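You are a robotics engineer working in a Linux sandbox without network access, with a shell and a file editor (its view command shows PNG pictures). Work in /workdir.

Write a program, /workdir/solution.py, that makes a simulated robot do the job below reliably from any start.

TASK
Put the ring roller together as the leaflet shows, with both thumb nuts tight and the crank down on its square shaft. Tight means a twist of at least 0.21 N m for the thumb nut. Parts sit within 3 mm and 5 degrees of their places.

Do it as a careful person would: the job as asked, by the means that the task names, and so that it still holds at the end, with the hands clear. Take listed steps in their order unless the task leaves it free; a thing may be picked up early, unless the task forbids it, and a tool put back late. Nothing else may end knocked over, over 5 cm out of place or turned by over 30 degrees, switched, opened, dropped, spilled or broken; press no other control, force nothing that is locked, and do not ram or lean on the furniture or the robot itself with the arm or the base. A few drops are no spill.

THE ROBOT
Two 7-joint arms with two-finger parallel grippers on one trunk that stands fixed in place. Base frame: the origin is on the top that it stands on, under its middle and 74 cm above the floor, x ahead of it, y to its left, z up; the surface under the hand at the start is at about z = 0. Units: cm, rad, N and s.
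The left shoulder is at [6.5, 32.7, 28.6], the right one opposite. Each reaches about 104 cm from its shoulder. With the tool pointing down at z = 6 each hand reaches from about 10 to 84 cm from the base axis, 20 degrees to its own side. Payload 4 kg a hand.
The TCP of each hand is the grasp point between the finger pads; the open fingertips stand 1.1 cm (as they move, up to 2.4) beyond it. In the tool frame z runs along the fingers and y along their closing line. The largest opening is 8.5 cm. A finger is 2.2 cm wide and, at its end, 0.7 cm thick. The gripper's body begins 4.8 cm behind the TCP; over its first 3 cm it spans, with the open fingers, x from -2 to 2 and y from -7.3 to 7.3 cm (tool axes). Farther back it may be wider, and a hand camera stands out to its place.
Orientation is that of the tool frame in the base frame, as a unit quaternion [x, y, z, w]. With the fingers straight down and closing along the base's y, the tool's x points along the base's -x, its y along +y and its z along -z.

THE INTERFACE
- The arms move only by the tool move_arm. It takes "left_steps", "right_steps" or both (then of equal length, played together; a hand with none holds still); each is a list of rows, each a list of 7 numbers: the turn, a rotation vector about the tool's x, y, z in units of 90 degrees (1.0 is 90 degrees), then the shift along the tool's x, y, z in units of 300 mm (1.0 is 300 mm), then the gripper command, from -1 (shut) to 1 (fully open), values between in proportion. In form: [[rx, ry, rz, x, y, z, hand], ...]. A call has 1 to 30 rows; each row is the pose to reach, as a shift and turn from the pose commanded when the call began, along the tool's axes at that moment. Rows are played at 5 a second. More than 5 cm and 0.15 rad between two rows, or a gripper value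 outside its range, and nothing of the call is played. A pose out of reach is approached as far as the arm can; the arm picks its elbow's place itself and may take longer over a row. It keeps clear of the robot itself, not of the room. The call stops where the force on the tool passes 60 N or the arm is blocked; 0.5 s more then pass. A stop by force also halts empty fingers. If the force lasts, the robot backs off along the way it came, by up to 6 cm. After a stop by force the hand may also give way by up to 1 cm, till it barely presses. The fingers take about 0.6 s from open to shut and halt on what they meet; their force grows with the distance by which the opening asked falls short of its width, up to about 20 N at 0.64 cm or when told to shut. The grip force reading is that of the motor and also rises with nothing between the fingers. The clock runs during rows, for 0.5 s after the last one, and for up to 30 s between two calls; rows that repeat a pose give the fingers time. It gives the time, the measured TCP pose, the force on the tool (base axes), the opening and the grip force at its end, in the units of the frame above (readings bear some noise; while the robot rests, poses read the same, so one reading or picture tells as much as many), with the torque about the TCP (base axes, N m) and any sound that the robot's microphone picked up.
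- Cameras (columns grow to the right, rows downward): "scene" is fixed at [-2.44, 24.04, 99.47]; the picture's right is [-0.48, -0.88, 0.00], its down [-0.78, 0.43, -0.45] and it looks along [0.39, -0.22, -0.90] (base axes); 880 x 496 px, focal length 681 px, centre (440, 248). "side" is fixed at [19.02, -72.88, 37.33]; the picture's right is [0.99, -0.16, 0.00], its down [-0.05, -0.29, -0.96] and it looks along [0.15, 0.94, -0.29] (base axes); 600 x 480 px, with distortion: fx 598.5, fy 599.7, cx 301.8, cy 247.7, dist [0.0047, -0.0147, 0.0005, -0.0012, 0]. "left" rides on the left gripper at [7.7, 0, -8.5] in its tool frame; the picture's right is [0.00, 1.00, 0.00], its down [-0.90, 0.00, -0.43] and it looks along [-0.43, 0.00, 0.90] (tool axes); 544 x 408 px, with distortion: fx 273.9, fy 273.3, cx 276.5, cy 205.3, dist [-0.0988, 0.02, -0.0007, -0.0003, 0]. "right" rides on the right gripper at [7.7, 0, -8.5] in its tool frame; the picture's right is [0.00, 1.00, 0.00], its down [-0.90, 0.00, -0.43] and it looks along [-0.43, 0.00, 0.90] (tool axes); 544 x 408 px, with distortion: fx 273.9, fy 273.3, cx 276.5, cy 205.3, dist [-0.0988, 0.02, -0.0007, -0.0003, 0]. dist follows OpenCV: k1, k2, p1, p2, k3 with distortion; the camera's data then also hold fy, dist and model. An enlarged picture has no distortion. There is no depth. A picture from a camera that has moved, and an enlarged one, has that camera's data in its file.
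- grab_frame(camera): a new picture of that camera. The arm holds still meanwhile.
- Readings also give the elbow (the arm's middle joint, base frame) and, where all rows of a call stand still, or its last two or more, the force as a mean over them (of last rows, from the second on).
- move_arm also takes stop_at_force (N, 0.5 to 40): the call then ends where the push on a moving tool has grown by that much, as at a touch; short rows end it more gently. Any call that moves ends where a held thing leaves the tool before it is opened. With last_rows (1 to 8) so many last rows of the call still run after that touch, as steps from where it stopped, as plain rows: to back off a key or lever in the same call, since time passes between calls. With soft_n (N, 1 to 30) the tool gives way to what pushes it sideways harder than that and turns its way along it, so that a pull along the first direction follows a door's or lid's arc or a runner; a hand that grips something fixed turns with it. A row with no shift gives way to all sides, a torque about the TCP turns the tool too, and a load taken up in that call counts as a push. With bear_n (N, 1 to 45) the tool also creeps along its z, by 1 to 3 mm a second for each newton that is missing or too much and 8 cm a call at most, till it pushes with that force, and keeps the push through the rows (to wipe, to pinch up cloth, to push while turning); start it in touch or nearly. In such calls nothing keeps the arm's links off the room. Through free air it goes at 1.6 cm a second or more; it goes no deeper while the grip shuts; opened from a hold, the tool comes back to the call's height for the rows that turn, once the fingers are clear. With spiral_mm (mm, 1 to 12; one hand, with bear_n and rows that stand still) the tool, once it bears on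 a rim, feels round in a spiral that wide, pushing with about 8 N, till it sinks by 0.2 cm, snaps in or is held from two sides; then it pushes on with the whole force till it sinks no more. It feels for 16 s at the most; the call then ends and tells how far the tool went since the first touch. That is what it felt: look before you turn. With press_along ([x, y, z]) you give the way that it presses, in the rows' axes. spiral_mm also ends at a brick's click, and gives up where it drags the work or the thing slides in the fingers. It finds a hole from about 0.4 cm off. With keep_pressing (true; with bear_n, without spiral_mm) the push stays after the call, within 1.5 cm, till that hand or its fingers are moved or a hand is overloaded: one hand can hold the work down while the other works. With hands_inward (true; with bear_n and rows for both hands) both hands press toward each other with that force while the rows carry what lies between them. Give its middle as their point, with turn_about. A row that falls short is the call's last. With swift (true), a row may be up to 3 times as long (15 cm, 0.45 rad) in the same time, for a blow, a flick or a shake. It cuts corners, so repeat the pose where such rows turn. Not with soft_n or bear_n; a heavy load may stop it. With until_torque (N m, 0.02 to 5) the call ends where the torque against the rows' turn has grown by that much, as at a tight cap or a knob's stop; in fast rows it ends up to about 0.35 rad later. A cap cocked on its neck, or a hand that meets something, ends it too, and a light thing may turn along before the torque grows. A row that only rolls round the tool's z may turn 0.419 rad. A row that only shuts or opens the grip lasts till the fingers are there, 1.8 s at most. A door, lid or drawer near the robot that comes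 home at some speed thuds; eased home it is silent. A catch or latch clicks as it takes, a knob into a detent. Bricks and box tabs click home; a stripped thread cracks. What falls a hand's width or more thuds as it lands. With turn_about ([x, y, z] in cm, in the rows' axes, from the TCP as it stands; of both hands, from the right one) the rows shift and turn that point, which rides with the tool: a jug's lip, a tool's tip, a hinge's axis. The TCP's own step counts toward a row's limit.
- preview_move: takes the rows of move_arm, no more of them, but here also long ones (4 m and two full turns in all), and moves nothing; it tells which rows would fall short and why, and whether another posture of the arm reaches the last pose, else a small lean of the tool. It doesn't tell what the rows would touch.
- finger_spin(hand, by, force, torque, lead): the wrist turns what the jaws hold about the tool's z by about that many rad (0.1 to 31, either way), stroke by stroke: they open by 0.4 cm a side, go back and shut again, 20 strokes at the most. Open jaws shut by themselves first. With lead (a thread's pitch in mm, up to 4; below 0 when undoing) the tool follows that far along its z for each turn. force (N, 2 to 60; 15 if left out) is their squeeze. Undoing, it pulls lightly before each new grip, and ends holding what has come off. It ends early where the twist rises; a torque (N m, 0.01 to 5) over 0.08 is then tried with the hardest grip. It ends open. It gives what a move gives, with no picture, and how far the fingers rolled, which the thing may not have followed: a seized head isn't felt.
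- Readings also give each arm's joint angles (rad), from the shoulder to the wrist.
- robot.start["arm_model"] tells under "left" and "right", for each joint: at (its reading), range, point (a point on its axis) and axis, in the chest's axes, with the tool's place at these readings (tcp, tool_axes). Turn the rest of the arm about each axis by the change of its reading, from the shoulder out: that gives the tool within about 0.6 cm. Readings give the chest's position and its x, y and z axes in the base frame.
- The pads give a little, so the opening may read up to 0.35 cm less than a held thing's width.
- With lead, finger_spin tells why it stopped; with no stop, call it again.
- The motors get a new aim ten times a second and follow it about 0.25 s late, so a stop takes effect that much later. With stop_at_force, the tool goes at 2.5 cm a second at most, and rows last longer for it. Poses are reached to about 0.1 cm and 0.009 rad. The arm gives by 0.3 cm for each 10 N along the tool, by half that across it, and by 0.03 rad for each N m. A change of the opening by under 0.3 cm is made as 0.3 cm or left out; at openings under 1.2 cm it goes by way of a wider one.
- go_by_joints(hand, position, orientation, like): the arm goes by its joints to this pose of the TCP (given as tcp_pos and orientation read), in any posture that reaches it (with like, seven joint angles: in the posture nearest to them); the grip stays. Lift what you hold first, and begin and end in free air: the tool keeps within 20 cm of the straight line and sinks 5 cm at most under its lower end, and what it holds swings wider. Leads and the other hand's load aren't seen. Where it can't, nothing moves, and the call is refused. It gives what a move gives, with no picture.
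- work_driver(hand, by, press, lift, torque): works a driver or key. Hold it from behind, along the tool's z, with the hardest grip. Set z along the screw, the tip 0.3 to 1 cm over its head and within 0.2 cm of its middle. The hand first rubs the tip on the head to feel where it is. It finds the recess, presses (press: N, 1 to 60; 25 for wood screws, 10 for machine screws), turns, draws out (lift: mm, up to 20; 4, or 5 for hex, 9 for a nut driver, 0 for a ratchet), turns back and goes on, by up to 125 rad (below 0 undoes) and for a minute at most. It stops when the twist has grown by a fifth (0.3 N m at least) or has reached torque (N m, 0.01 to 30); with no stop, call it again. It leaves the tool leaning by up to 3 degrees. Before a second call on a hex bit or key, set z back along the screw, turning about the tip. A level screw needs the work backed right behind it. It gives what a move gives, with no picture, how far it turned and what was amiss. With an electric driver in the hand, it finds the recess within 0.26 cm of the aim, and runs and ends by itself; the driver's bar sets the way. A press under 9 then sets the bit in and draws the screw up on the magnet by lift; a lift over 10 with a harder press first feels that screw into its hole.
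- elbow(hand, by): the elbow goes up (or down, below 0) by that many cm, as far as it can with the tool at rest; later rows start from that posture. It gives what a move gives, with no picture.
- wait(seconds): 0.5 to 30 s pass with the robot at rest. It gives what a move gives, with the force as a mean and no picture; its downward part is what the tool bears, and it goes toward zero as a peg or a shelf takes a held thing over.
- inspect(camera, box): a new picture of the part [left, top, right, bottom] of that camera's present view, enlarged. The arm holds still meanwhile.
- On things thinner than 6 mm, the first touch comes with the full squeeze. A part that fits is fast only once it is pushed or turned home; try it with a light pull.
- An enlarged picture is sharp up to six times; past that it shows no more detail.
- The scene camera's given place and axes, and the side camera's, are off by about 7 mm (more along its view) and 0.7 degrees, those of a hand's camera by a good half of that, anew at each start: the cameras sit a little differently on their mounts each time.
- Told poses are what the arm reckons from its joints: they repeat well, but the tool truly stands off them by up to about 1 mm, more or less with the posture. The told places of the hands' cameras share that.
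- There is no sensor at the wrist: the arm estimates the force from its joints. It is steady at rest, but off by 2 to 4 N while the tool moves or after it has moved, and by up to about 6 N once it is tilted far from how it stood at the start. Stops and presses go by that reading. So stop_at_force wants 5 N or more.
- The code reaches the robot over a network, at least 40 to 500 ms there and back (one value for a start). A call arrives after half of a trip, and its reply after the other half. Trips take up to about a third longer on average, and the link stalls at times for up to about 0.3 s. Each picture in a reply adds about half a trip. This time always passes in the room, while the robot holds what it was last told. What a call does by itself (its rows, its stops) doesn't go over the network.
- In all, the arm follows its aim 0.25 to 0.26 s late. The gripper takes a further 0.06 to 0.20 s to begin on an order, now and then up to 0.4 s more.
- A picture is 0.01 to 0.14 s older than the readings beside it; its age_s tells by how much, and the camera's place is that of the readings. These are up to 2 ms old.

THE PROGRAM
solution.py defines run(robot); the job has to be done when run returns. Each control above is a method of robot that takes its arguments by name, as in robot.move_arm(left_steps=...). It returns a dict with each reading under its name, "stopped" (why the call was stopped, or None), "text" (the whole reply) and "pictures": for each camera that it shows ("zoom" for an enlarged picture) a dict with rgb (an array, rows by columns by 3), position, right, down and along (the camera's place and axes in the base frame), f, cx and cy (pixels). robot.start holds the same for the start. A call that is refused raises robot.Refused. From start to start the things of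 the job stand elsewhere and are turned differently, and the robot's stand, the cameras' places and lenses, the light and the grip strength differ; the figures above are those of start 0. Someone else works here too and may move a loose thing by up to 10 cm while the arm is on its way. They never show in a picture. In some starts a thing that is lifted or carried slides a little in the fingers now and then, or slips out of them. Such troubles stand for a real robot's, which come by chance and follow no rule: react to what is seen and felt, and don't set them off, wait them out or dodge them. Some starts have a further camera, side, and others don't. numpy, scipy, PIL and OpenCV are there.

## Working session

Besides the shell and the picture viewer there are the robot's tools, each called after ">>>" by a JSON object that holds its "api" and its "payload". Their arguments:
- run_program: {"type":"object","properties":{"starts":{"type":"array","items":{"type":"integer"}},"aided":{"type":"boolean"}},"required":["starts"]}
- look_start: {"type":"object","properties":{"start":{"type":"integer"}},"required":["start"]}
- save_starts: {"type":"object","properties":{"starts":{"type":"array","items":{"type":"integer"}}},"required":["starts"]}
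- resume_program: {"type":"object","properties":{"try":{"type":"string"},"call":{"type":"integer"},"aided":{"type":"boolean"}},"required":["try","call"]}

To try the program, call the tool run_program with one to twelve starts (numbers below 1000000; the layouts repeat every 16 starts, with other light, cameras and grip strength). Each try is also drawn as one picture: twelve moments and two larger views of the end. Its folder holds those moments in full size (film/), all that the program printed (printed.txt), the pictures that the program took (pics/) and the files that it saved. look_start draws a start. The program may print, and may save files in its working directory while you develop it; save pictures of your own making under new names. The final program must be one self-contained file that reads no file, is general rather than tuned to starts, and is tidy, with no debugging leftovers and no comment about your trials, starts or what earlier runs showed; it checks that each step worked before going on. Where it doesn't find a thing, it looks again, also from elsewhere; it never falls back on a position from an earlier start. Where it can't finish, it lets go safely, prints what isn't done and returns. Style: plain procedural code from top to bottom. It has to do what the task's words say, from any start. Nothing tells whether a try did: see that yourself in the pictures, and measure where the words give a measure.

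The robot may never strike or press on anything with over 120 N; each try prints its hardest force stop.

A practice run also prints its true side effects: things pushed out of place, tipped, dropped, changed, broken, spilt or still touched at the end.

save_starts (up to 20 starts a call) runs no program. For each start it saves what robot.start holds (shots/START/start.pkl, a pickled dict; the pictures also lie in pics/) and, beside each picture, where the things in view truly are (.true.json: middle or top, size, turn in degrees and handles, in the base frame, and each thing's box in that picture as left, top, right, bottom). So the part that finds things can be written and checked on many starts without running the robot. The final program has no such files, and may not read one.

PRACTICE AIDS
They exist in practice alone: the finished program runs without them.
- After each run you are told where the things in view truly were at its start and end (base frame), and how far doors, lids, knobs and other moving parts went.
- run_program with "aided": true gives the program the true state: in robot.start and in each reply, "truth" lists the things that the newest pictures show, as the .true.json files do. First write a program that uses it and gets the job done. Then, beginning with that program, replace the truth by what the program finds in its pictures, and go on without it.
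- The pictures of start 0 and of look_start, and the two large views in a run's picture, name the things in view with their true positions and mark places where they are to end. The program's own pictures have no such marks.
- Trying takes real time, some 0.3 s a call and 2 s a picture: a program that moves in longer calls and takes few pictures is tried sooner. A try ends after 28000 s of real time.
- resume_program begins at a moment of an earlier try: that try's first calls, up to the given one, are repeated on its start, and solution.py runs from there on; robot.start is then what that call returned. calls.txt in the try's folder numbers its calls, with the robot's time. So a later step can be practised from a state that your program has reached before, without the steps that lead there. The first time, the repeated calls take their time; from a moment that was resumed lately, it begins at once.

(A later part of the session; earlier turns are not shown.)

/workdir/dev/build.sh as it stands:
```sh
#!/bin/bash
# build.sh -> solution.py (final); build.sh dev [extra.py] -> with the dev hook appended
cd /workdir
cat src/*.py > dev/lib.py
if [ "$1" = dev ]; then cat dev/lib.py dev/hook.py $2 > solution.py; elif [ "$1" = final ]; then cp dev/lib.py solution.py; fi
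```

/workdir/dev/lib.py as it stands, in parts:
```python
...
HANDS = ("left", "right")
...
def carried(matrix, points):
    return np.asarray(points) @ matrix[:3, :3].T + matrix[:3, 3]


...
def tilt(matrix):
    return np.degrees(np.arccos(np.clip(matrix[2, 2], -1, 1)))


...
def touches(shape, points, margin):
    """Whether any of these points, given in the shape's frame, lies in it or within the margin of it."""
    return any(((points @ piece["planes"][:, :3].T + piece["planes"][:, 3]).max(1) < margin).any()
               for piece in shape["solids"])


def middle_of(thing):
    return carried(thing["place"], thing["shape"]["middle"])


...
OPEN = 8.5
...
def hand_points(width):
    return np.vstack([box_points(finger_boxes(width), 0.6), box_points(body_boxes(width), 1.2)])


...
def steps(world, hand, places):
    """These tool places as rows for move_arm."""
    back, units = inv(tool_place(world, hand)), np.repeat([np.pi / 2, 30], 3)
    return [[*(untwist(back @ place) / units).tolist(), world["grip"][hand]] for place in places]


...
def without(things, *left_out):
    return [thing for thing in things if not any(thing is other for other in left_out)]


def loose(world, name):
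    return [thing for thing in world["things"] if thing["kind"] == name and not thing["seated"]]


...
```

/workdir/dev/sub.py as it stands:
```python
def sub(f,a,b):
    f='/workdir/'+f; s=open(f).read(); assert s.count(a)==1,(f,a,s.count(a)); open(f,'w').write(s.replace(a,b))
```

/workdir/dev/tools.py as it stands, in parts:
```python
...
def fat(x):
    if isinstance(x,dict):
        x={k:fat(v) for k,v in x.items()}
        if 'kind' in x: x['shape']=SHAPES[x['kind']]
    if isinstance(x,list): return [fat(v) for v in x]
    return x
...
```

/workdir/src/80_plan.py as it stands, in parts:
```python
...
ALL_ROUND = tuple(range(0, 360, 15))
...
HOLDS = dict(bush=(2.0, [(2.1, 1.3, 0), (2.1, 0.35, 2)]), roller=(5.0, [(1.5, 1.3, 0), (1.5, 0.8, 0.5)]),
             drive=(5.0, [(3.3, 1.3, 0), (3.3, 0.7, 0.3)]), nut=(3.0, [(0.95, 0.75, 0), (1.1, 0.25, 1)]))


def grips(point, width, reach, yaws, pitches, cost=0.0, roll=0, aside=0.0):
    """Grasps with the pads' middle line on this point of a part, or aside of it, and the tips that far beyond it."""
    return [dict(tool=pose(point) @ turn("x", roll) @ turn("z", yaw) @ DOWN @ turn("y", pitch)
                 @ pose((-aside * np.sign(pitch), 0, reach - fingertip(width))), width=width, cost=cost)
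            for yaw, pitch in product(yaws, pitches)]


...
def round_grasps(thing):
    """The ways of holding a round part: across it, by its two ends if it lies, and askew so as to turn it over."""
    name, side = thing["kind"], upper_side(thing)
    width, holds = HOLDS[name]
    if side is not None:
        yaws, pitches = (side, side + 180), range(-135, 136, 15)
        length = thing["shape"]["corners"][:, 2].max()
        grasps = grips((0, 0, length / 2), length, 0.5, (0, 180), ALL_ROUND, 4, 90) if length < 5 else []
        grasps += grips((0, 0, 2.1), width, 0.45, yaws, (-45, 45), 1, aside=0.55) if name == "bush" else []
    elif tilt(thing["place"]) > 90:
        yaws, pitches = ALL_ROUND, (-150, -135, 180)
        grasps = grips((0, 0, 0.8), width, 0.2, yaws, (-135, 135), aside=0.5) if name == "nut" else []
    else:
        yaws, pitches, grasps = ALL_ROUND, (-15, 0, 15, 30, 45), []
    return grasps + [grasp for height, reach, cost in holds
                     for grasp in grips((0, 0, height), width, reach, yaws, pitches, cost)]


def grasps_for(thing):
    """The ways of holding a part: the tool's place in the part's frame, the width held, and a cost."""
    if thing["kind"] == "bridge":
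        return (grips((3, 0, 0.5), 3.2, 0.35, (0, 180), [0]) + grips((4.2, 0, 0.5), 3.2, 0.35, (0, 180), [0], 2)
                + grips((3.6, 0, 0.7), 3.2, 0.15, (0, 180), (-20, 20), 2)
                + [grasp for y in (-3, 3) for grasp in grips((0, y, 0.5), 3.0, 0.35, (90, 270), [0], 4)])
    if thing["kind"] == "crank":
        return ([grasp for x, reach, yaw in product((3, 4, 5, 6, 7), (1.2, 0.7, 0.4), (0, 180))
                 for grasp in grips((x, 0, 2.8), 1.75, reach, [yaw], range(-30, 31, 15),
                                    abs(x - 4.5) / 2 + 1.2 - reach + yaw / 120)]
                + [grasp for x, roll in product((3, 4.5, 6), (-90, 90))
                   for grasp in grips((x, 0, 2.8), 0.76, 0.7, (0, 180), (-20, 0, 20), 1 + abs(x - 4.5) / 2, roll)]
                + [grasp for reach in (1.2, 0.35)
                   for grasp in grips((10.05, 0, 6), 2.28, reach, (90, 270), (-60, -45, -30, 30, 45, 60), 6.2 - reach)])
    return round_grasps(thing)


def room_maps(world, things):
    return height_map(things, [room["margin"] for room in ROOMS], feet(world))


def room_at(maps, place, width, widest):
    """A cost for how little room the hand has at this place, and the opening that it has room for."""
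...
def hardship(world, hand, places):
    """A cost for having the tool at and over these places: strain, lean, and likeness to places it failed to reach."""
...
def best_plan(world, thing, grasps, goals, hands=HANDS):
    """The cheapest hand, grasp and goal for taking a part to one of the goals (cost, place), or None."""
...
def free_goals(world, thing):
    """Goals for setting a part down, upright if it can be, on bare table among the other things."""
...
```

```bash
cd /workdir; dev/lg 018_start67 'STEP 4' '' 230 | tail -42; echo; dev/lg 018_start70 'STEP 5' '' 230 | tail -40; echo;  dev/lg 018_start77 'STEP 4' '' 230 | tail -32
```

```text
[ 265.1] #152 mv left 1  p [21.15, -26.66, 2.55] w 3.19 F [1.2, -0.3, 1.4] Mz 0.13 q [ 1.1  1.1 -0.6  1.1  0.6  1.1 -0.1]  
[ 265.1]   <close_on> True
[ 265.1]   <pick> True
[ 265.1]   <best_plan> bridge left c2.6 open8.5 w3.2 g[3.   0.   2.48] tilt 0/0 goal[44.9  16.32  0.  ] t0 h150
[ 269.5] #153 mv left 13  p [42.14, 17.71, 5.42] w 3.19 F [-1.8, -0.3, -2.6] Mz 0.02 q [ 0.1  0.6 -0.4  2.   0.4  0.6 -0.2]  
[ 269.5]   <measure_held> True change in tool frame [ 0.02  0.11 -0.02 -0.08  0.02  0.09] [0.86 0.86 0.86]
[ 271.5] #155 mv left 1 {'saf': 8} p [42.45, 17.9, 4.59] w 3.19 F [-1.1, -0.9, -3.5] Mz -0.08 q [ 0.1  0.6 -0.3  2.   0.4  0.5 -0.2]  
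[ 272.9] #156 mv left 1 {'saf': 8} p [42.43, 17.87, 2.59] w 3.19 F [-1.4, -1.1, -2.2] Mz 0.0 q [ 0.2  0.7 -0.3  2.   0.4  0.5 -0.3]  
[ 274.0] #157 mv left 1  p [42.44, 17.87, 2.61] w 4.17 F [-1.5, -0.4, 2.2] Mz -0.01 q [ 0.2  0.7 -0.3  2.   0.4  0.5 -0.3]  
[ 275.9] #158 mv left 3  p [42.43, 17.87, 9.52] w 4.17 F [-0.4, 0.3, 0.9] Mz -0.03 q [ 0.1  0.6 -0.4  2.   0.3  0.7 -0.2]  
[ 275.9]   <set_down> None
[ 275.9]   <set_aside> True
[ 275.9]   <survey> ['crank[ 15.54 -18.74   2.93] t14 h53 q0.79 s1.00', 'nut[43.6  30.94  0.75] t0 h3 q0.81 s0.73', 'nut[22.12 28.2   0.75] t0 h-0 q0.83 s1.00', 'bush[28.16  0.52  3.75] t0 h-2 q0.88 s0.91', 'bush[28.13 -8.48  3.75
[ 275.9]   <best_plan> None
[ 275.9]   <best_plan> None
[ 275.9]   <set_aside> False
[ 275.9]   <best_plan> None
[ 275.9]   <set_aside> False
[ 275.9]   <best_plan> crank left c1.7 open3.8 w1.8 g[4.69 0.   3.97] tilt 1/1 goal[ 11.15 -22.93   0.34] t14 h60
[ 275.9]   <best_plan> crank left c1.7 open3.8 w1.8 g[4.69 0.   3.97] tilt 1/1 goal[ 11.15 -22.93   0.34] t14 h60
[ 283.8] #160 mv left 15  p [15.42, -18.9, 9.97] w 3.75 F [-1.3, -0.4, 1.0] Mz 0.1 q [ 1.   0.9 -0.8  1.5  0.7  1.1  0.3]  
[ 283.8]   <best_plan> crank left c1.4 open3.8 w1.8 g[4.69 0.   3.97] tilt 1/1 goal[ 11.15 -22.93   0.34] t14 h60
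[ 290.6] #162 mv left 2 {'saf': 12} p [15.48, -18.77, 2.99] w 3.75 F [0.1, 0.6, 1.4] Mz 0.02 q [ 1.   1.  -0.7  1.5  0.8  1.   0.2]  
[ 292.6] #163 mv left 1  p [15.47, -18.84, 3.08] w 1.79 F [1.5, 1.9, 4.6] Mz -0.01 q [ 1.   1.  -0.7  1.5  0.8  1.   0.2]  
[ 292.6]   <close_on> True
[ 292.6]   <pick> True
[ 292.6]   <best_plan> crank left c1.1 open8.5 w1.8 g[4.69 0.   3.97] tilt 1/1 goal[ 11.15 -22.93   0.34] t14 h60
[ 292.6] !!! DROP crank at [ 14.77 -17.22   9.05]
[ 294.4] #164 mv left 4  p [13.89, -18.19, 6.04] w 4.23 F [-0.2, -0.2, 1.0] Mz 0.07 q [ 1.   0.9 -0.7  1.5  0.7  1.   0.1]  
[ 295.7] #165 mv left 1  p [13.9, -18.17, 6.02] w 0.0 F [-0.1, -0.2, 1.0] Mz 0.08 q [ 1.   0.9 -0.7  1.5  0.7  1.   0.1]  
[ 296.5] #166 mv left 1  p [13.9, -18.17, 6.02] w 0.0 F [-0.2, -0.3, 1.0] Mz 0.07 q [ 1.   0.9 -0.7  1.5  0.7  1.   0.1]  
[ 297.7] #167 mv left 1  p [13.9, -18.17, 6.02] w 1.01 F [-0.1, -0.3, 1.0] Mz 0.08 q [ 1.   0.9 -0.7  1.5  0.7  1.   0.1]  
[ 298.9] #168 mv left 3  p [13.84, -18.27, 13.02] w 1.01 F [-1.8, 0.4, 0.3] Mz -0.01 q [ 1.   0.8 -0.8  1.5  0.6  1.1  0.2]  
[ 298.9]   <set_down> None
[ 298.9]   <set_aside> True
[ 304.0] #169 mv left 22  p [32.68, 50.33, 26.93] w 1.01 F [1.4, -1.5, -0.7] Mz -0.06 q [-0.5  0.1  0.1  1.9 -0.   1.2  0.4]  
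[ 306.0] #170 mv left 7  p [20.09, 63.9, 32.55] w 1.01 F [-0.3, -1.3, 0.1] Mz -0.06 q [-0.8  0.1  0.4  1.7 -0.   1.3  0. ]  
[ 306.0]   <search> ['crank[ 15.36 -18.58   2.93] t14 h53 q0.79 s1.00']
[ 306.0]   <survey> ['nut[43.6  30.94  0.75] t0 h3 q0.81 s0.73', 'nut[22.12 28.2   0.75] t0 h-0 q0.83 s1.00', 'bush[28.16  0.52  3.75] t0 h-2 q0.88 s0.91', 'bush[28.13 -8.48  3.75] t0 h-0 q0.90 s0.90', 'roller[28.16  0.52  3.8 ] t
[ 306.0]   <best_plan> None
[ 306.0]   <set_aside> False
[ 306.0]   <set_down> None

[ 277.9]   <plate_shift> [ 0.  0. -0.  0.  0.  0.]
[ 277.9]   <offset> (array([ 0.26, -2.05,  0.37]), array([-0.05, -0.26]), 'h 4.3')
[ 280.5] #168 mv left 6  p [31.22, 5.43, 24.47] w 8.5 F [-1.8, -1.3, -1.8] Mz -0.11 q [-0.1  0.9 -1.7  1.8  0.9  1.5  0.3]  
[ 280.5]   <plate_shift> [ 0.   -0.   -0.01 -0.02 -0.04  0.  ]
[ 280.5]   <offset> (array([0.15, 0.87, 0.56]), array([0.14, 0.03]), 'h 0.2')
[ 280.5]   <confirm> (False, 'bridge[31.63  5.91  6.  ] t0 h-0 q0.85 s0.93')
[ 286.2] #171 mv left 22  p [21.68, 60.71, 31.83] w 8.5 F [1.1, -0.7, -3.3] Mz -0.1 q [-2.1  0.7 -1.9  1.8  0.7  1.6 -0.6]  
[ 287.3] #172 mv left 2  p [19.98, 63.99, 32.55] w 8.5 F [1.0, 0.0, -1.8] Mz 0.11 q [-2.2  0.7 -1.8  1.7  0.6  1.6 -0.8]  
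[ 292.5] #173 go_by_joints left 0 {'hand': 'left', 'position': [19.990000000000002, 64.0, 32.5], 'like': [-1.1466019188911298, 0.08059269748775721, 0.0, 1.7181069947002112, 1.525884107504609e-18, 1.342892961401825, 0.0121379050948
[ 292.5]   <search> ['bridge[ 14.89 -13.88   0.5 ] t0 h-140 q0.92 s1.00']
[ 292.5]   <survey> ['crank[ 41.38 -11.46   1.35] t93 h153 q0.79 s0.99', 'nut[32.78 35.68  0.75] t0 h0 q0.81 s1.00', 'nut[23.88 36.41  0.75] t0 h-1 q0.83 s1.00', 'bush[28.29 10.42  3.75] t0 h-14 q0.91 s0.90', 'bush[28.27  1.42  3.
[ 292.5]   <best_plan> bridge left c1.8 open5.2 w3.2 g[ 3.   -0.    2.48] tilt 0/0 goal[28.28  5.92  5.5 ] t0 h-0
[ 292.5]   <best_plan> bridge left c1.8 open5.2 w3.2 g[ 3.   -0.    2.48] tilt 0/0 goal[28.28  5.92  5.5 ] t0 h-0
[ 298.4] #176 mv left 22  p [19.13, 3.95, 16.28] w 5.23 F [0.2, 1.7, 0.1] Mz 0.12 q [ 0.4  0.4 -1.   2.1  0.4  0.9 -0.2]  
[ 300.9] #177 mv left 9  p [15.17, -13.7, 9.63] w 5.23 F [-1.0, -0.4, -1.3] Mz 0.09 q [ 0.8  0.9 -1.   1.7  0.8  1.   0.4]  
[ 300.9]   <best_plan> bridge left c0.6 open5.2 w3.2 g[ 3.   -0.    2.48] tilt 0/0 goal[28.28  5.92  5.5 ] t0 h-0
[ 304.7] #179 mv left 2 {'saf': 12} p [15.19, -13.69, 2.53] w 5.23 F [0.0, 1.9, 0.4] Mz -0.07 q [ 0.9  1.  -0.9  1.7  1.   0.9  0.3]  
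[ 306.4] #180 mv left 1  p [15.2, -13.66, 2.5] w 3.2 F [-0.4, 2.2, 0.4] Mz -0.01 q [ 0.9  1.  -0.9  1.7  1.   0.9  0.3]  
[ 306.4]   <close_on> True
[ 306.4]   <pick> True
[ 306.4] !!! DROP bridge at [27.31  1.1  13.62]
[ 310.5] #181 mv left 17  p [29.07, 3.17, 13.97] w 5.77 F [-0.8, 0.6, -0.7] Mz 0.07 q [ 0.5  0.5 -0.6  2.   0.3  0.8 -0.9]  
[ 312.1] #182 mv left 1  p [29.08, 3.21, 13.86] w 0.0 F [0.1, 0.7, -1.5] Mz 0.1 q [ 0.5  0.5 -0.6  2.   0.3  0.8 -0.9]  
[ 312.9] #183 mv left 1  p [29.08, 3.21, 13.87] w 0.0 F [0.0, 0.7, -1.5] Mz 0.1 q [ 0.5  0.5 -0.6  2.   0.3  0.8 -0.9]  
[ 314.0] #184 mv left 1  p [29.08, 3.21, 13.87] w 1.01 F [0.0, 0.7, -1.5] Mz 0.09 q [ 0.5  0.5 -0.6  2.   0.3  0.8 -0.9]  
[ 315.2] #185 mv left 3  p [29.06, 3.21, 20.98] w 1.01 F [-0.3, 0.0, -2.1] Mz 0.18 q [ 0.4  0.3 -0.6  1.9  0.2  1.  -0.8]  
[ 315.2]   <lower_onto_seat> False
[ 315.2]   <plate_shift> [-0.    0.    0.   -0.04 -0.09  0.  ]
[ 315.2]   <offset> (array([0.02, 0.21, 0.72]), array([-0.02,  0.01]), 'h -0.6')
[ 317.4] #188 mv left 2  p [32.25, 5.56, 24.39] w 8.5 F [-2.4, -0.5, -1.8] Mz -0.11 q [ 0.3  0.3 -0.6  1.8  0.2  1.1 -0.7]  
[ 317.4]   <plate_shift> [-0.    0.    0.   -0.08 -0.08 -0.  ]
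[ 317.4]   <offset> (array([0.09, 0.38, 0.95]), array([0.03, 0.08]), 'h -0.6')
[ 317.4]   <search> ['bridge[23.4  -1.43  2.3 ] t13 h-45 q0.87 s0.97']
[ 317.4]   <confirm> (False, 'bridge[31.63  5.91  6.  ] t0 h-0 q0.83 s0.94')
[ 317.4]   <survey> ['crank[ 41.38 -11.46   1.35] t93 h153 q0.79 s0.99', 'nut[32.78 35.68  0.75] t0 h0 q0.81 s1.00', 'nut[23.88 36.41  0.75] t0 h-1 q0.83 s1.00', 'bush[28.29 10.42  3.75] t0 h-14 q0.91 s0.90', 'bush[28.27  1.42  3.
[ 317.4]   <best_plan> None
[ 317.4]   <best_plan> None
[ 317.4]   <set_aside> False
[ 317.4]   <set_down> None
[ 323.4] #191 mv left 16  p [20.26, 63.93, 32.81] w 8.5 F [-1.9, 1.3, -0.1] Mz 0.04 q [-0.8  0.1  0.4  1.7 -0.   1.4  0. ]  

[ 221.7] === STEP 4 drive after call 114
[ 221.7]   <survey> ['crank[ 41.6  -14.82   1.37] t89 h64 q0.68 s1.00', 'bridge[15.24 -6.47  0.49] t0 h-41 q0.91 s1.00', 'drive[ 24.29 -27.66   4.45] t0 h20 q0.86 s1.00', 'nut[33.27 31.35  0.75] t0 h2 q0.81 s1.00', 'nut[35.16 23.2
[ 221.7]   <best_plan> drive left c1.7 open7.0 w5.0 g[ 0.   -0.    4.69] tilt 0/0 goal[34.65 -4.12  0.5 ] t0 h0
[ 221.7]   <best_plan> drive left c1.7 open7.0 w5.0 g[ 0.   -0.    4.69] tilt 0/0 goal[34.65 -4.12  0.5 ] t0 h0
[ 227.3] #115 mv right 19  p [19.91, -64.0, 32.5] w 5.84 F [1.4, 0.8, -0.9] Mz 0.06 q [-1.6  0.1 -0.5  1.7  0.   1.3 -0. ]  
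[ 232.5] #116 mv left 22  p [23.88, -18.08, 14.25] w 6.99 F [-1.1, -1.0, -0.9] Mz -0.08 q [ 0.9  0.8 -0.7  1.4  0.5  1.1 -1.6]  
[ 234.0] #117 mv left 3  p [24.37, -27.7, 11.87] w 6.99 F [-0.4, -1.1, -0.1] Mz 0.02 q [ 1.   1.  -0.6  1.   0.6  1.3 -1.4]  
[ 234.0]   <best_plan> drive left c0.5 open7.0 w5.0 g[ 0.   -0.    4.69] tilt 0/0 goal[34.65 -4.12  0.5 ] t0 h0
[ 238.1] #119 mv left 2 {'saf': 12} p [24.16, -27.62, 4.61] w 6.99 F [-0.6, -1.1, 1.2] Mz 0.08 q [ 1.   1.1 -0.6  1.1  0.6  1.1 -1.4]  
[ 239.9] #120 mv left 1  p [24.19, -27.61, 4.66] w 4.91 F [-0.5, -1.6, 1.2] Mz 0.04 q [ 1.   1.1 -0.6  1.1  0.6  1.1 -1.4]  
[ 239.9]   <close_on> True
[ 239.9]   <pick> True
[ 239.9] !!! DROP drive at [33.99 -5.61 11.86]
[ 242.6] #121 mv left 9  p [34.55, -4.05, 8.83] w 7.47 F [-0.9, -0.1, 1.1] Mz -0.01 q [ 0.4  0.8 -0.8  1.7  0.7  0.9 -1. ]  
[ 244.3] #122 mv left 1  p [34.55, -4.07, 8.84] w 0.0 F [-1.0, 0.0, 1.1] Mz 0.0 q [ 0.4  0.8 -0.8  1.7  0.7  0.9 -1. ]  
[ 245.2] #123 mv left 1  p [34.55, -4.07, 8.84] w 0.0 F [-1.0, 0.0, 1.0] Mz -0.01 q [ 0.4  0.8 -0.8  1.7  0.7  0.9 -1. ]  
[ 246.3] #124 mv left 1  p [34.55, -4.07, 8.83] w 1.0 F [-0.9, -0.1, 1.0] Mz -0.01 q [ 0.4  0.8 -0.8  1.7  0.7  0.9 -1. ]  
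[ 247.8] #125 mv left 3  p [34.56, -4.14, 15.82] w 1.0 F [0.8, -1.1, -1.5] Mz 0.04 q [ 0.4  0.7 -0.8  1.6  0.6  1.1 -0.9]  
[ 247.8]   <lower_onto_seat> False
[ 247.8]   <plate_shift> [-0.    0.   -0.   -0.08 -0.03  0.  ]
[ 247.8]   <offset> (array([0.15, 2.53, 0.42]), array([-0.11,  0.1 ]), 'h 37.6')
[ 250.4] #128 mv left 2  p [35.11, -4.6, 23.45] w 8.52 F [-0.5, 0.6, 0.3] Mz -0.07 q [ 0.4  0.6 -0.9  1.5  0.5  1.3 -0.8]  
[ 250.4]   <plate_shift> [-0.    0.   -0.   -0.12 -0.04  0.  ]
[ 250.4]   <offset> (array([ 0.05, -0.65,  0.09]), array([ 0.03, -0.04]), 'h -3.6')
[ 250.4]   <confirm> (False, 'drive[34.65 -4.12  4.95] t0 h0 q0.82 s1.00')
[ 257.7] #131 mv left 18  p [20.01, 63.94, 32.4] w 8.52 F [-0.1, -0.1, -0.8] Mz -0.12 q [-1.2  0.1 -0.1  1.7  0.   1.3  0. ]  
[ 257.7]   <search> ['drive[ 29.53 -33.73   2.49] t90 h2 q0.86 s1.00']
[ 257.7]   <survey> ['crank[ 41.6  -14.82   1.37] t89 h64 q0.68 s1.00', 'bridge[15.24 -6.47  0.49] t0 h-41 q0.91 s1.00', 'nut[33.27 31.35  0.75] t0 h2 q0.81 s1.00', 'nut[35.16 23.25  0.75] t0 h-1 q0.82 s1.00', 'bush[28.23  0.36  3
[ 257.7]   <best_plan> None
[ 257.7]   <best_plan> None
[ 257.7]   <set_aside> False
[ 257.7]   <set_down> None
```

```bash
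cd /workdir; ls runs/018_start67/ runs/018_start67/film; ls runs/018_start67/pics | tail -8; ls runs/018_start70/pics | tail -8; ls runs/018_start77/pics | tail -8; cat mont.py
```

```text
runs/018_start67/:
calls.txt
film
film.png
log.txt
pics
printed.txt
rec.pkl
solution.py
w_111.pkl
w_126.pkl
w_27.pkl
w_60.pkl
w_78.pkl
world.pkl

runs/018_start67/film:
00_0s.png
01_22s.png
02_41s.png
03_61s.png
04_79s.png
05_100s.png
06_129s.png
07_153s.png
08_188s.png
09_226s.png
10_272s.png
11_307s.png
190_zoom.json
190_zoom.png
192_zoom.json
192_zoom.png
204_zoom.json
204_zoom.png
205_zoom.json
205_zoom.png
219_zoom.json
219_zoom.png
220_zoom.json
220_zoom.png
222_zoom.json
222_zoom.png
223_zoom.json
223_zoom.png
158_zoom.json
158_zoom.png
159_zoom.json
159_zoom.png
162_zoom.json
162_zoom.png
163_zoom.json
163_zoom.png
import sys,cv2,numpy as np
def mont(files,out,cols=2,w=None,labels=None):
    ims=[cv2.imread(f) if isinstance(f,str) else f for f in files]
    if w: ims=[cv2.resize(i,(w,int(i.shape[0]*w/i.shape[1])),interpolation=cv2.INTER_AREA if w<i.shape[1] else cv2.INTER_CUBIC) for i in ims]
    H=max(i.shape[0] for i in ims);W=max(i.shape[1] for i in ims)
    rows=(len(ims)+cols-1)//cols
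    M=np.zeros((rows*H,cols*W,3),np.uint8)
    for k,i in enumerate(ims):
        i=i.copy()
        lab=labels[k] if labels else (files[k] if isinstance(files[k],str) else str(k))
        cv2.putText(i,lab[-40:],(3,14),0,0.45,(0,255,255),1)
        M[k//cols*H:k//cols*H+i.shape[0],k%cols*W:k%cols*W+i.shape[1]]=i
    cv2.imwrite(out,M)
if __name__=='__main__':
    mont(sys.argv[4:],sys.argv[1],int(sys.argv[2]),int(sys.argv[3]) or None)
```

```bash
cd /workdir; python mont.py v/m.png 2 800 runs/018_start67/pics/205_zoom.png runs/018_start70/pics/223_zoom.png runs/018_start77/pics/163_zoom.png runs/018_start67/film/11_307s.png; dev/lg 018_start70 'STEP 5' '#168' 230
```

```text
[ 263.6] === STEP 5 bridge after call 157
[ 263.6]   <survey> ['crank[ 41.38 -11.46   1.35] t93 h153 q0.79 s0.99', 'bridge[ 14.65 -13.72   0.5 ] t0 h-142 q0.92 s1.00', 'nut[32.78 35.68  0.75] t0 h0 q0.81 s1.00', 'nut[23.88 36.41  0.75] t0 h-1 q0.83 s1.00', 'bush[28.29 10.
[ 263.6]   <best_plan> bridge left c1.0 open5.2 w3.2 g[ 3.   -0.    2.48] tilt 0/0 goal[28.28  5.92  5.5 ] t0 h-0
[ 263.6]   <best_plan> bridge left c1.0 open5.2 w3.2 g[ 3.   -0.    2.48] tilt 0/0 goal[28.28  5.92  5.5 ] t0 h-0
[ 268.6] #158 mv left 18  p [14.98, -13.58, 9.52] w 5.19 F [-0.7, 0.9, -0.3] Mz 0.07 q [ 0.7  1.1 -1.3  1.7  1.1  1.3  0.2]  
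[ 268.6]   <best_plan> bridge left c0.6 open5.2 w3.2 g[ 3.   -0.    2.48] tilt 0/0 goal[28.28  5.92  5.5 ] t0 h-0
[ 272.3] #160 mv left 2 {'saf': 12} p [14.92, -13.56, 2.42] w 5.19 F [0.3, 1.9, 1.5] Mz 0.02 q [ 0.7  1.2 -1.2  1.7  1.2  1.2  0.1]  
[ 273.6] #161 mv left 1  p [14.92, -13.54, 2.43] w 3.2 F [-0.2, 1.2, 0.6] Mz 0.03 q [ 0.7  1.2 -1.2  1.7  1.2  1.2  0.1]  
[ 273.6]   <close_on> True
[ 273.6]   <pick> True
[ 274.8] #162 mv left 20  p [17.0, -11.17, 7.7] w 0.0 F [0.1, 1.0, 0.1] Mz -0.09 q [ 0.6  1.1 -1.3  1.8  1.1  1.2 -0.1] STOP4 the held thing left the tool; the commanded pose is now the  
[ 275.6] #163 mv left 1  p [17.02, -11.16, 7.7] w 0.0 F [-0.4, 1.0, -1.0] Mz -0.07 q [ 0.6  1.1 -1.3  1.8  1.1  1.2 -0.1]  
[ 276.6] #164 mv left 1  p [17.02, -11.16, 7.7] w 1.01 F [-0.4, 1.1, -1.0] Mz -0.07 q [ 0.6  1.1 -1.3  1.8  1.1  1.2 -0.1]  
[ 277.9] #165 mv left 3  p [17.02, -11.11, 14.74] w 1.01 F [-1.0, 2.0, -2.0] Mz -0.1 q [ 0.6  1.  -1.4  1.7  1.   1.3 -0. ]  
[ 277.9]   <lower_onto_seat> False
[ 277.9]   <plate_shift> [ 0.  0. -0.  0.  0.  0.]
[ 277.9]   <offset> (array([ 0.26, -2.05,  0.37]), array([-0.05, -0.26]), 'h 4.3')
[ 280.5] #168 mv left 6  p [31.22, 5.43, 24.47] w 8.5 F [-1.8, -1.3, -1.8] Mz -0.11 q [-0.1  0.9 -1.7  1.8  0.9  1.5  0.3]  
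```

View /workdir/v/m.png

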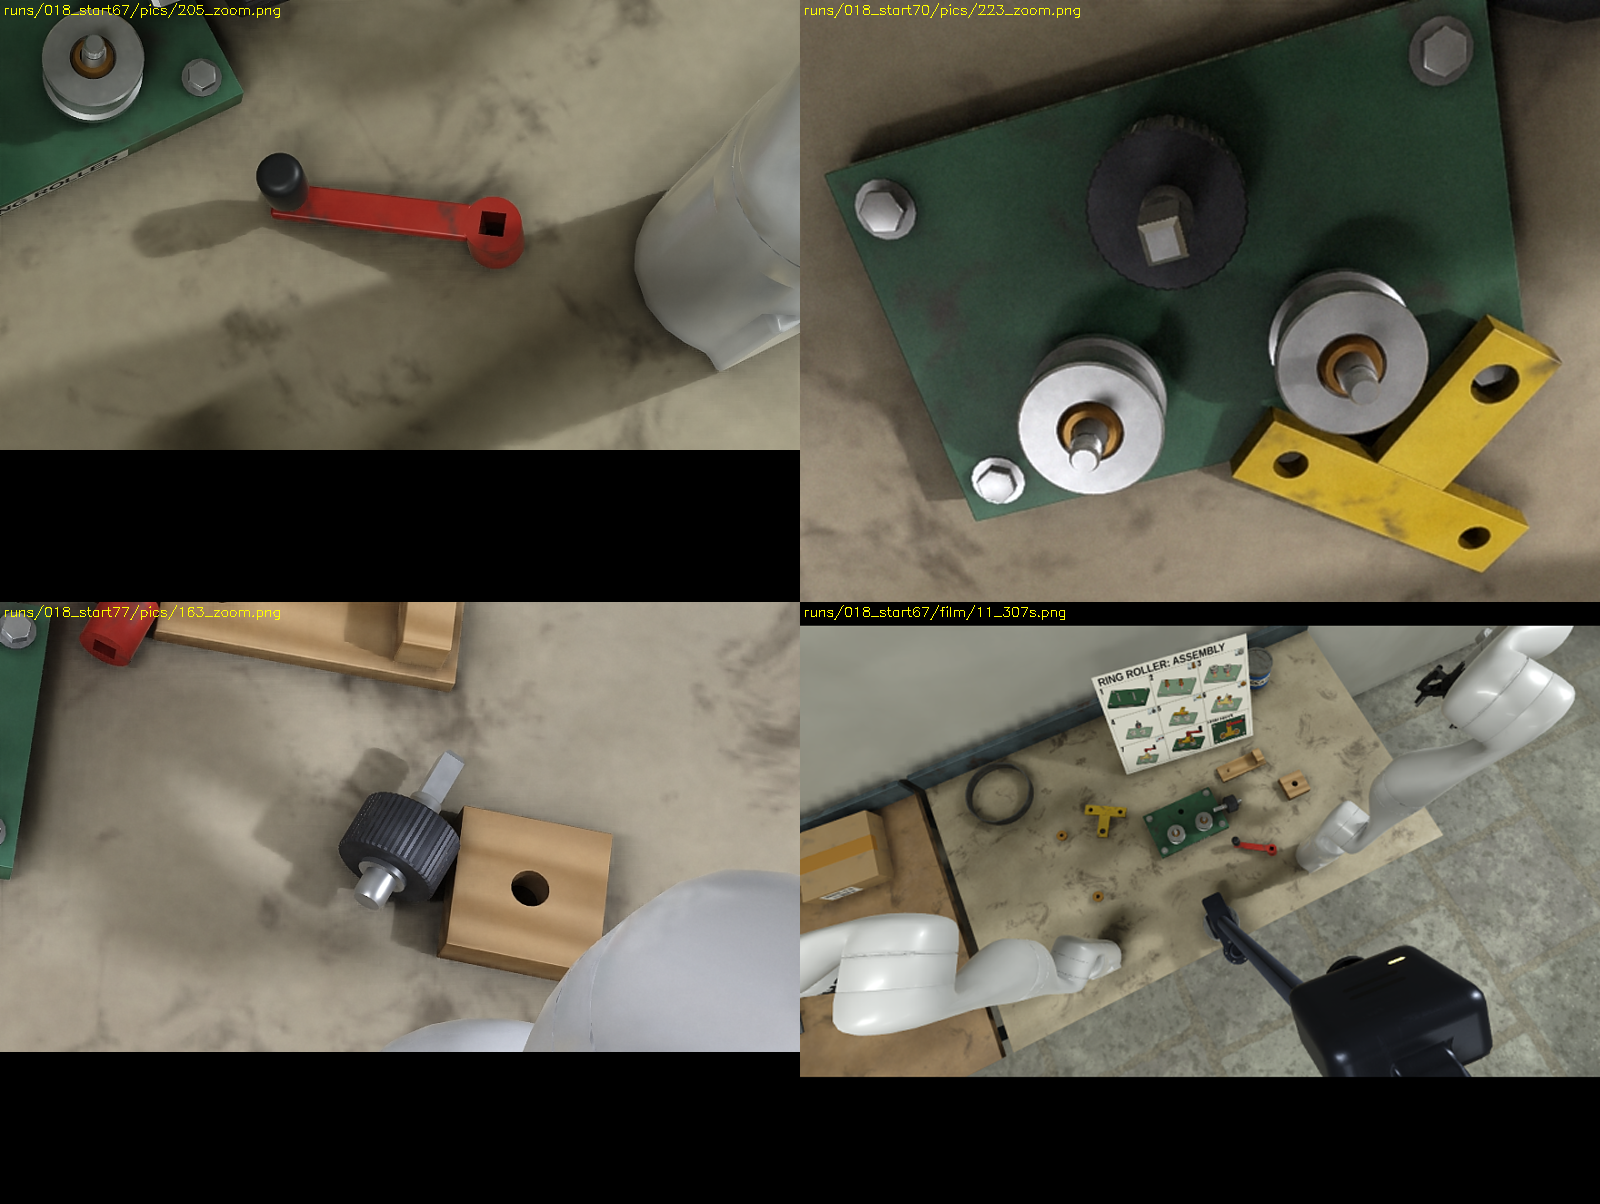

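```bash
cd /workdir; for r in runs/*/; do if [ -f $r/log.txt ]; then grep -H -B1 'held thing left' $r/log.txt | grep 'held thing left' | sed -e 's/move_arm//; s/ F \[.*stopped in/ /; s/: the held.*//; s/runs.//; s/.log.txt//'; fi; done | head -40; ls runs | wc -l; grep -c STEP runs/*/log.txt | awk -F: '{s+=$2} END{print s" steps"}'
```

```text
009_start8/:[ 108.7] #63  right 5  p [25.32, 13.74, 11.64] w 0.0  row 4 (right hand)
009_start8/:[ 221.2] #140  left 11  p [43.0, 36.97, 6.86] w 0.0  row 4 (left hand)
011_start8/:[ 169.9] #100  right 11  p [43.56, -22.27, 10.85] w 0.52  row 4 (right hand)
011_start8/:[ 224.7] #140  right 9  p [22.66, 23.5, 7.72] w 0.0  row 6 (right hand)
012_start0/:[ 209.1] #92  right 3  p [18.02, 8.07, 5.44] w 0.03  row 3 (right hand)
012_start0/:[ 346.7] #168  right 3  p [18.05, 7.99, 5.43] w 0.0  row 3 (right hand)
012_start13/:[ 231.0] #132  left 12  p [32.43, 24.62, 7.39] w 0.0  row 4 (left hand)
012_start13/:[ 318.2] #190  left 1 {'stop_at_force': 10} p [40.88, -2.18, 9.26] w 0.0  row 1 (left hand)
015_start79/:[ 663.8] #274  right 16  p [15.81, 13.8, 9.03] w 0.0  row 3 (right hand)
016_start83/:[ 341.2] #184  right 13  p [26.16, 3.95, 12.9] w 0.0  row 9 (right hand)
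017_start66/:[ 105.5] #48  right 18  p [26.83, 24.16, 7.93] w 0.0  row 4 (right hand)
018_start70/:[ 274.8] #162  left 20  p [17.0, -11.17, 7.7] w 0.0  row 4 (left hand)
41
224 steps
```

```bash
cd /workdir; python - <<'EOF'
import sys;sys.path.insert(0,'dev')
from sub import sub
sub('src/80_plan.py','''        length = thing["shape"]["corners"][:, 2].max()
        grasps = grips((0, 0, length / 2), length, 0.5, (0, 180), ALL_ROUND, 4, 90) if length < 5 else []
''','''        low, high, reach = ENDS[name]
        grasps = grips((0, 0, (low + high) / 2), high - low, reach, (0, 180), ALL_ROUND, 4, 90)
''')
sub('src/80_plan.py','''             drive=(5.0, [(3.3, 1.3, 0), (3.3, 0.7, 0.3)]), nut=(3.0, [(0.95, 0.75, 0), (1.1, 0.25, 1)]))
''','''             drive=(5.0, [(3.3, 1.3, 0), (3.3, 0.7, 0.3)]), nut=(3.0, [(0.95, 0.75, 0), (1.1, 0.25, 1)]))
ENDS = dict(bush=(0, 3.5, 0.5), roller=(0, 3.0, 0.5), drive=(1.8, 4.8, -1.3), nut=(0, 1.5, 0.5))
''')
sub('src/80_plan.py','''                + [grasp for y in (-3, 3) for grasp in grips((0, y, 0.5), 3.0, 0.35, (90, 270), [0], 4)])
''','''                + [grasp for y, reach in product((-4.2, -3, 3, 4.2), (0.35, 0.1))
                   for grasp in grips((0, y, 0.5), 3.0, reach, (90, 270), [0], 2 * abs(y) - 1 - 3 * reach)])
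''')
EOF
dev/build.sh lib; cd dev; cat tools.py | head -30; cat > t_w.py <<'EOF'
from tools import *
for r,n in [a.split(':') for a in sys.argv[1:]]:
    w=fat(pickle.load(open('/workdir/runs/%s/world.pkl'%r,'rb')));t=loose(w,n)[0];print(r,middle_of(t),tilt(t['place']))
    maps=room_maps(w,without(w['things'],t));gs=grasps_for(t)
    for g in gs:
        T=t['place']@g['tool']
        if T[2,2]<-.6 and (g['cost']>=4 or n=='bridge'):
            ro=room_at(maps,T,g['width'],OPEN);print('  ',g['tool'][:3,3].round(1),g['width'],g['cost'],round(T[2,2],2),ro,ro[1] and touches(t['shape'], carried(g['tool'], hand_points(ro[1])), 0.3),[hardship(w,h,T[None])[0].round(1) for h in HANDS])
    p=best_plan(w,t,gs,free_goals(w,t));print(p and (p['cost'],p['width'],p['goal'][:3,3],tilt(p['goal'])))
EOF
python t_w.py 018_start67:drive 018_start77:drive 018_start70:bridge
```

```text
import sys,pickle,json,glob,time,types
sys.path[:0]=['/workdir','/workdir/dev']
from lib import *
import lib
from mont import mont
np.set_printoptions(suppress=True,linewidth=200,precision=2)
NAME={'bridge plate':'bridge','bronze bush':'bush','crank':'crank','crank rest':'crank_rest','grooved roller':'roller','knurled drive roller':'drive','leaflet':'leaflet','roller rest':'roller_rest','thumb nut':'nut'}
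def truth_of(s):
    seen={}
    for k in range(s%16,64,16):
        for f in glob.glob(f'/workdir/shots/{k}/pics/*.true.json'):
            for t in json.load(open(f))['things']:
                if t['name'] in NAME: seen[(t['name'],tuple(np.round(np.array(t['centre'])/2)))]=t
    return list(seen.values())
def compare(things,truth):
    out=[];used=set()
    for t in truth:
        k=NAME.get(t['name'])
        if not k: continue
        c=[(norm(carried(x['place'],x['shape']['middle'])-t['centre']),i) for i,x in enumerate(things) if x['kind']==k]
        if c and min(c)[0]<4:
            d,i=min(c);used.add(i);x=things[i];tl=tilt(x['place'])
            if k=='roller': tl=min(tl,180-tl)
            out.append(f"{k}:{d:.1f}/q{x['quality']:.2f}"+(f"/TILT{tl:.0f}vs{t['tilt']}" if abs(tl-t['tilt'])>8 else ''))
        else: out.append(f"{k}:MISS")
    for i,x in enumerate(things):
        if i not in used and x['kind']!='plate': out.append(f"EXTRA {x['kind']}{x['place'][:2,3].round()}q{x['quality']:.2f}")
    return ' '.join(out)
def overlay(view,things,rgb,zoom=1,text=True):
    im=cv2.resize((255*(rgb[:,:,::-1]/255)**.8).astype(np.uint8),None,fx=zoom,fy=zoom,interpolation=cv2.INTER_CUBIC)
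018_start67 [ 30.19 -17.11   2.51] 89.69184329416659
   [3.2 1.8 3.3] 3.0 4 -0.79 (inf, None) None [np.float64(2.1), np.float64(inf)]
   [2.6 2.6 3.3] 3.0 4 -0.92 (inf, None) None [np.float64(1.3), np.float64(inf)]
   [1.8 3.2 3.3] 3.0 4 -0.99 (inf, None) None [np.float64(0.5), np.float64(inf)]
   [0.9 3.5 3.3] 3.0 4 -0.99 (inf, None) None [np.float64(0.8), np.float64(2.2)]
   [0.  3.6 3.3] 3.0 4 -0.93 (inf, None) None [np.float64(1.9), np.float64(inf)]
   [-0.9  3.5  3.3] 3.0 4 -0.8 (inf, None) None [np.float64(inf), np.float64(inf)]
   [-1.8  3.2  3.3] 3.0 4 -0.62 (inf, None) None [np.float64(inf), np.float64(inf)]
   [-1.8  3.2  3.3] 3.0 4 -0.62 (inf, None) None [np.float64(inf), np.float64(2.8)]
   [-0.9  3.5  3.3] 3.0 4 -0.8 (inf, None) None [np.float64(inf), np.float64(1.8)]
   [-0.   3.6  3.3] 3.0 4 -0.93 (inf, None) None [np.float64(1.1), np.float64(1.1)]
   [0.9 3.5 3.3] 3.0 4 -0.99 (inf, None) None [np.float64(0.4), np.float64(0.5)]
   [1.8 3.2 3.3] 3.0 4 -0.99 (inf, None) None [np.float64(0.4), np.float64(inf)]
   [2.6 2.6 3.3] 3.0 4 -0.92 (inf, None) None [np.float64(1.3), np.float64(inf)]
   [3.2 1.8 3.3] 3.0 4 -0.79 (inf, None) None [np.float64(2.6), np.float64(inf)]
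None
018_start77 [ 29.53 -33.73   2.49] 89.95191395833021
   [-2.6  2.6  3.3] 3.0 4 -0.71 (0.0, 5.0) False [np.float64(2.6), np.float64(2.2)]
   [-3.2  1.8  3.3] 3.0 4 -0.87 (0.0, 5.0) False [np.float64(1.6), np.float64(1.6)]
   [-3.5  0.9  3.3] 3.0 4 -0.97 (0.0, 5.0) False [np.float64(1.2), np.float64(2.1)]
   [-3.6  0.   3.3] 3.0 4 -1.0 (0.0, 5.0) False [np.float64(2.1), np.float64(inf)]
   [-3.5 -0.9  3.3] 3.0 4 -0.97 (0.0, 5.0) False [np.float64(inf), np.float64(inf)]
   [-3.2 -1.8  3.3] 3.0 4 -0.87 (0.0, 5.0) False [np.float64(inf), np.float64(inf)]
   [-2.6 -2.6  3.3] 3.0 4 -0.71 (0.0, 5.0) False [np.float64(inf), np.float64(inf)]
   [-2.6 -2.6  3.3] 3.0 4 -0.71 (0.0, 5.0) False [np.float64(inf), np.float64(4.4)]
   [-3.2 -1.8  3.3] 3.0 4 -0.87 (0.0, 5.0) False [np.float64(inf), np.float64(inf)]
   [-3.5 -0.9  3.3] 3.0 4 -0.97 (0.0, 5.0) False [np.float64(inf), np.float64(inf)]
   [-3.6 -0.   3.3] 3.0 4 -1.0 (0.0, 5.0) False [np.float64(1.3), np.float64(inf)]
   [-3.5  0.9  3.3] 3.0 4 -0.97 (0.0, 5.0) False [np.float64(0.8), np.float64(3.7)]
   [-3.2  1.8  3.3] 3.0 4 -0.87 (0.0, 5.0) False [np.float64(1.6), np.float64(inf)]
   [-2.6  2.6  3.3] 3.0 4 -0.71 (0.0, 5.0) False [np.float64(2.9), np.float64(inf)]
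(np.float64(38.118519285339254), 3.0, array([ 26.43, -26.66,   2.49]), np.float64(89.95191395833021))
018_start70 [23.4  -1.43  2.3 ] 13.397664569240195
   [3.  0.  2.5] 3.2 0.0 -0.97 (inf, None) None [np.float64(1.7), np.float64(1.9)]
   [ 3.  -0.   2.5] 3.2 0.0 -0.97 (inf, None) None [np.float64(1.5), np.float64(3.7)]
   [4.2 0.  2.5] 3.2 2 -0.97 (inf, None) None [np.float64(1.6), np.float64(2.0)]
   [ 4.2 -0.   2.5] 3.2 2 -0.97 (inf, None) None [np.float64(1.3), np.float64(3.7)]
   [2.9 0.  2.8] 3.2 2 -0.86 (inf, None) None [np.float64(8.0), np.float64(1.7)]
   [4.3 0.  2.8] 3.2 2 -0.97 (inf, None) None [np.float64(2.2), np.float64(4.6)]
   [ 4.3 -0.   2.8] 3.2 2 -0.97 (inf, None) None [np.float64(0.7), np.float64(3.4)]
   [2.9 0.  2.8] 3.2 2 -0.86 (inf, None) None [np.float64(6.3), np.float64(inf)]
   [-0.  -4.2  2.5] 3.0 6.3500000000000005 -0.97 (inf, None) None [np.float64(1.5), np.float64(2.4)]
   [ 0.  -4.2  2.5] 3.0 6.3500000000000005 -0.97 (inf, None) None [np.float64(inf), np.float64(2.4)]
   [-0.  -4.2  2.7] 3.0 7.1000000000000005 -0.97 (inf, None) None [np.float64(1.4), np.float64(2.3)]
   [ 0.  -4.2  2.7] 3.0 7.1000000000000005 -0.97 (inf, None) None [np.float64(inf), np.float64(2.3)]
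   [-0.  -3.   2.5] 3.0 3.95 -0.97 (inf, None) None [np.float64(1.6), np.float64(2.1)]
   [ 0.  -3.   2.5] 3.0 3.95 -0.97 (inf, None) None [np.float64(inf), np.float64(2.1)]
   [-0.  -3.   2.7] 3.0 4.7 -0.97 (inf, None) None [np.float64(1.5), np.float64(2.1)]
   [ 0.  -3.   2.7] 3.0 4.7 -0.97 (inf, None) None [np.float64(inf), np.float64(2.1)]
   [-0.   3.   2.5] 3.0 3.95 -0.97 (inf, None) None [np.float64(2.2), np.float64(1.6)]
   [0.  3.  2.5] 3.0 3.95 -0.97 (inf, None) None [np.float64(inf), np.float64(1.3)]
   [-0.   3.   2.7] 3.0 4.7 -0.97 (inf, None) None [np.float64(2.1), np.float64(1.6)]
   [0.  3.  2.7] 3.0 4.7 -0.97 (inf, None) None [np.float64(4.1), np.float64(1.3)]
   [-0.   4.2  2.5] 3.0 6.3500000000000005 -0.97 (inf, None) None [np.float64(2.3), np.float64(1.5)]
   [0.  4.2 2.5] 3.0 6.3500000000000005 -0.97 (inf, None) None [np.float64(inf), np.float64(1.2)]
   [-0.   4.2  2.7] 3.0 7.1000000000000005 -0.97 (inf, None) None [np.float64(2.3), np.float64(1.5)]
   [0.  4.2 2.7] 3.0 7.1000000000000005 -0.97 (inf, None) None [np.float64(4.2), np.float64(1.2)]
None
```

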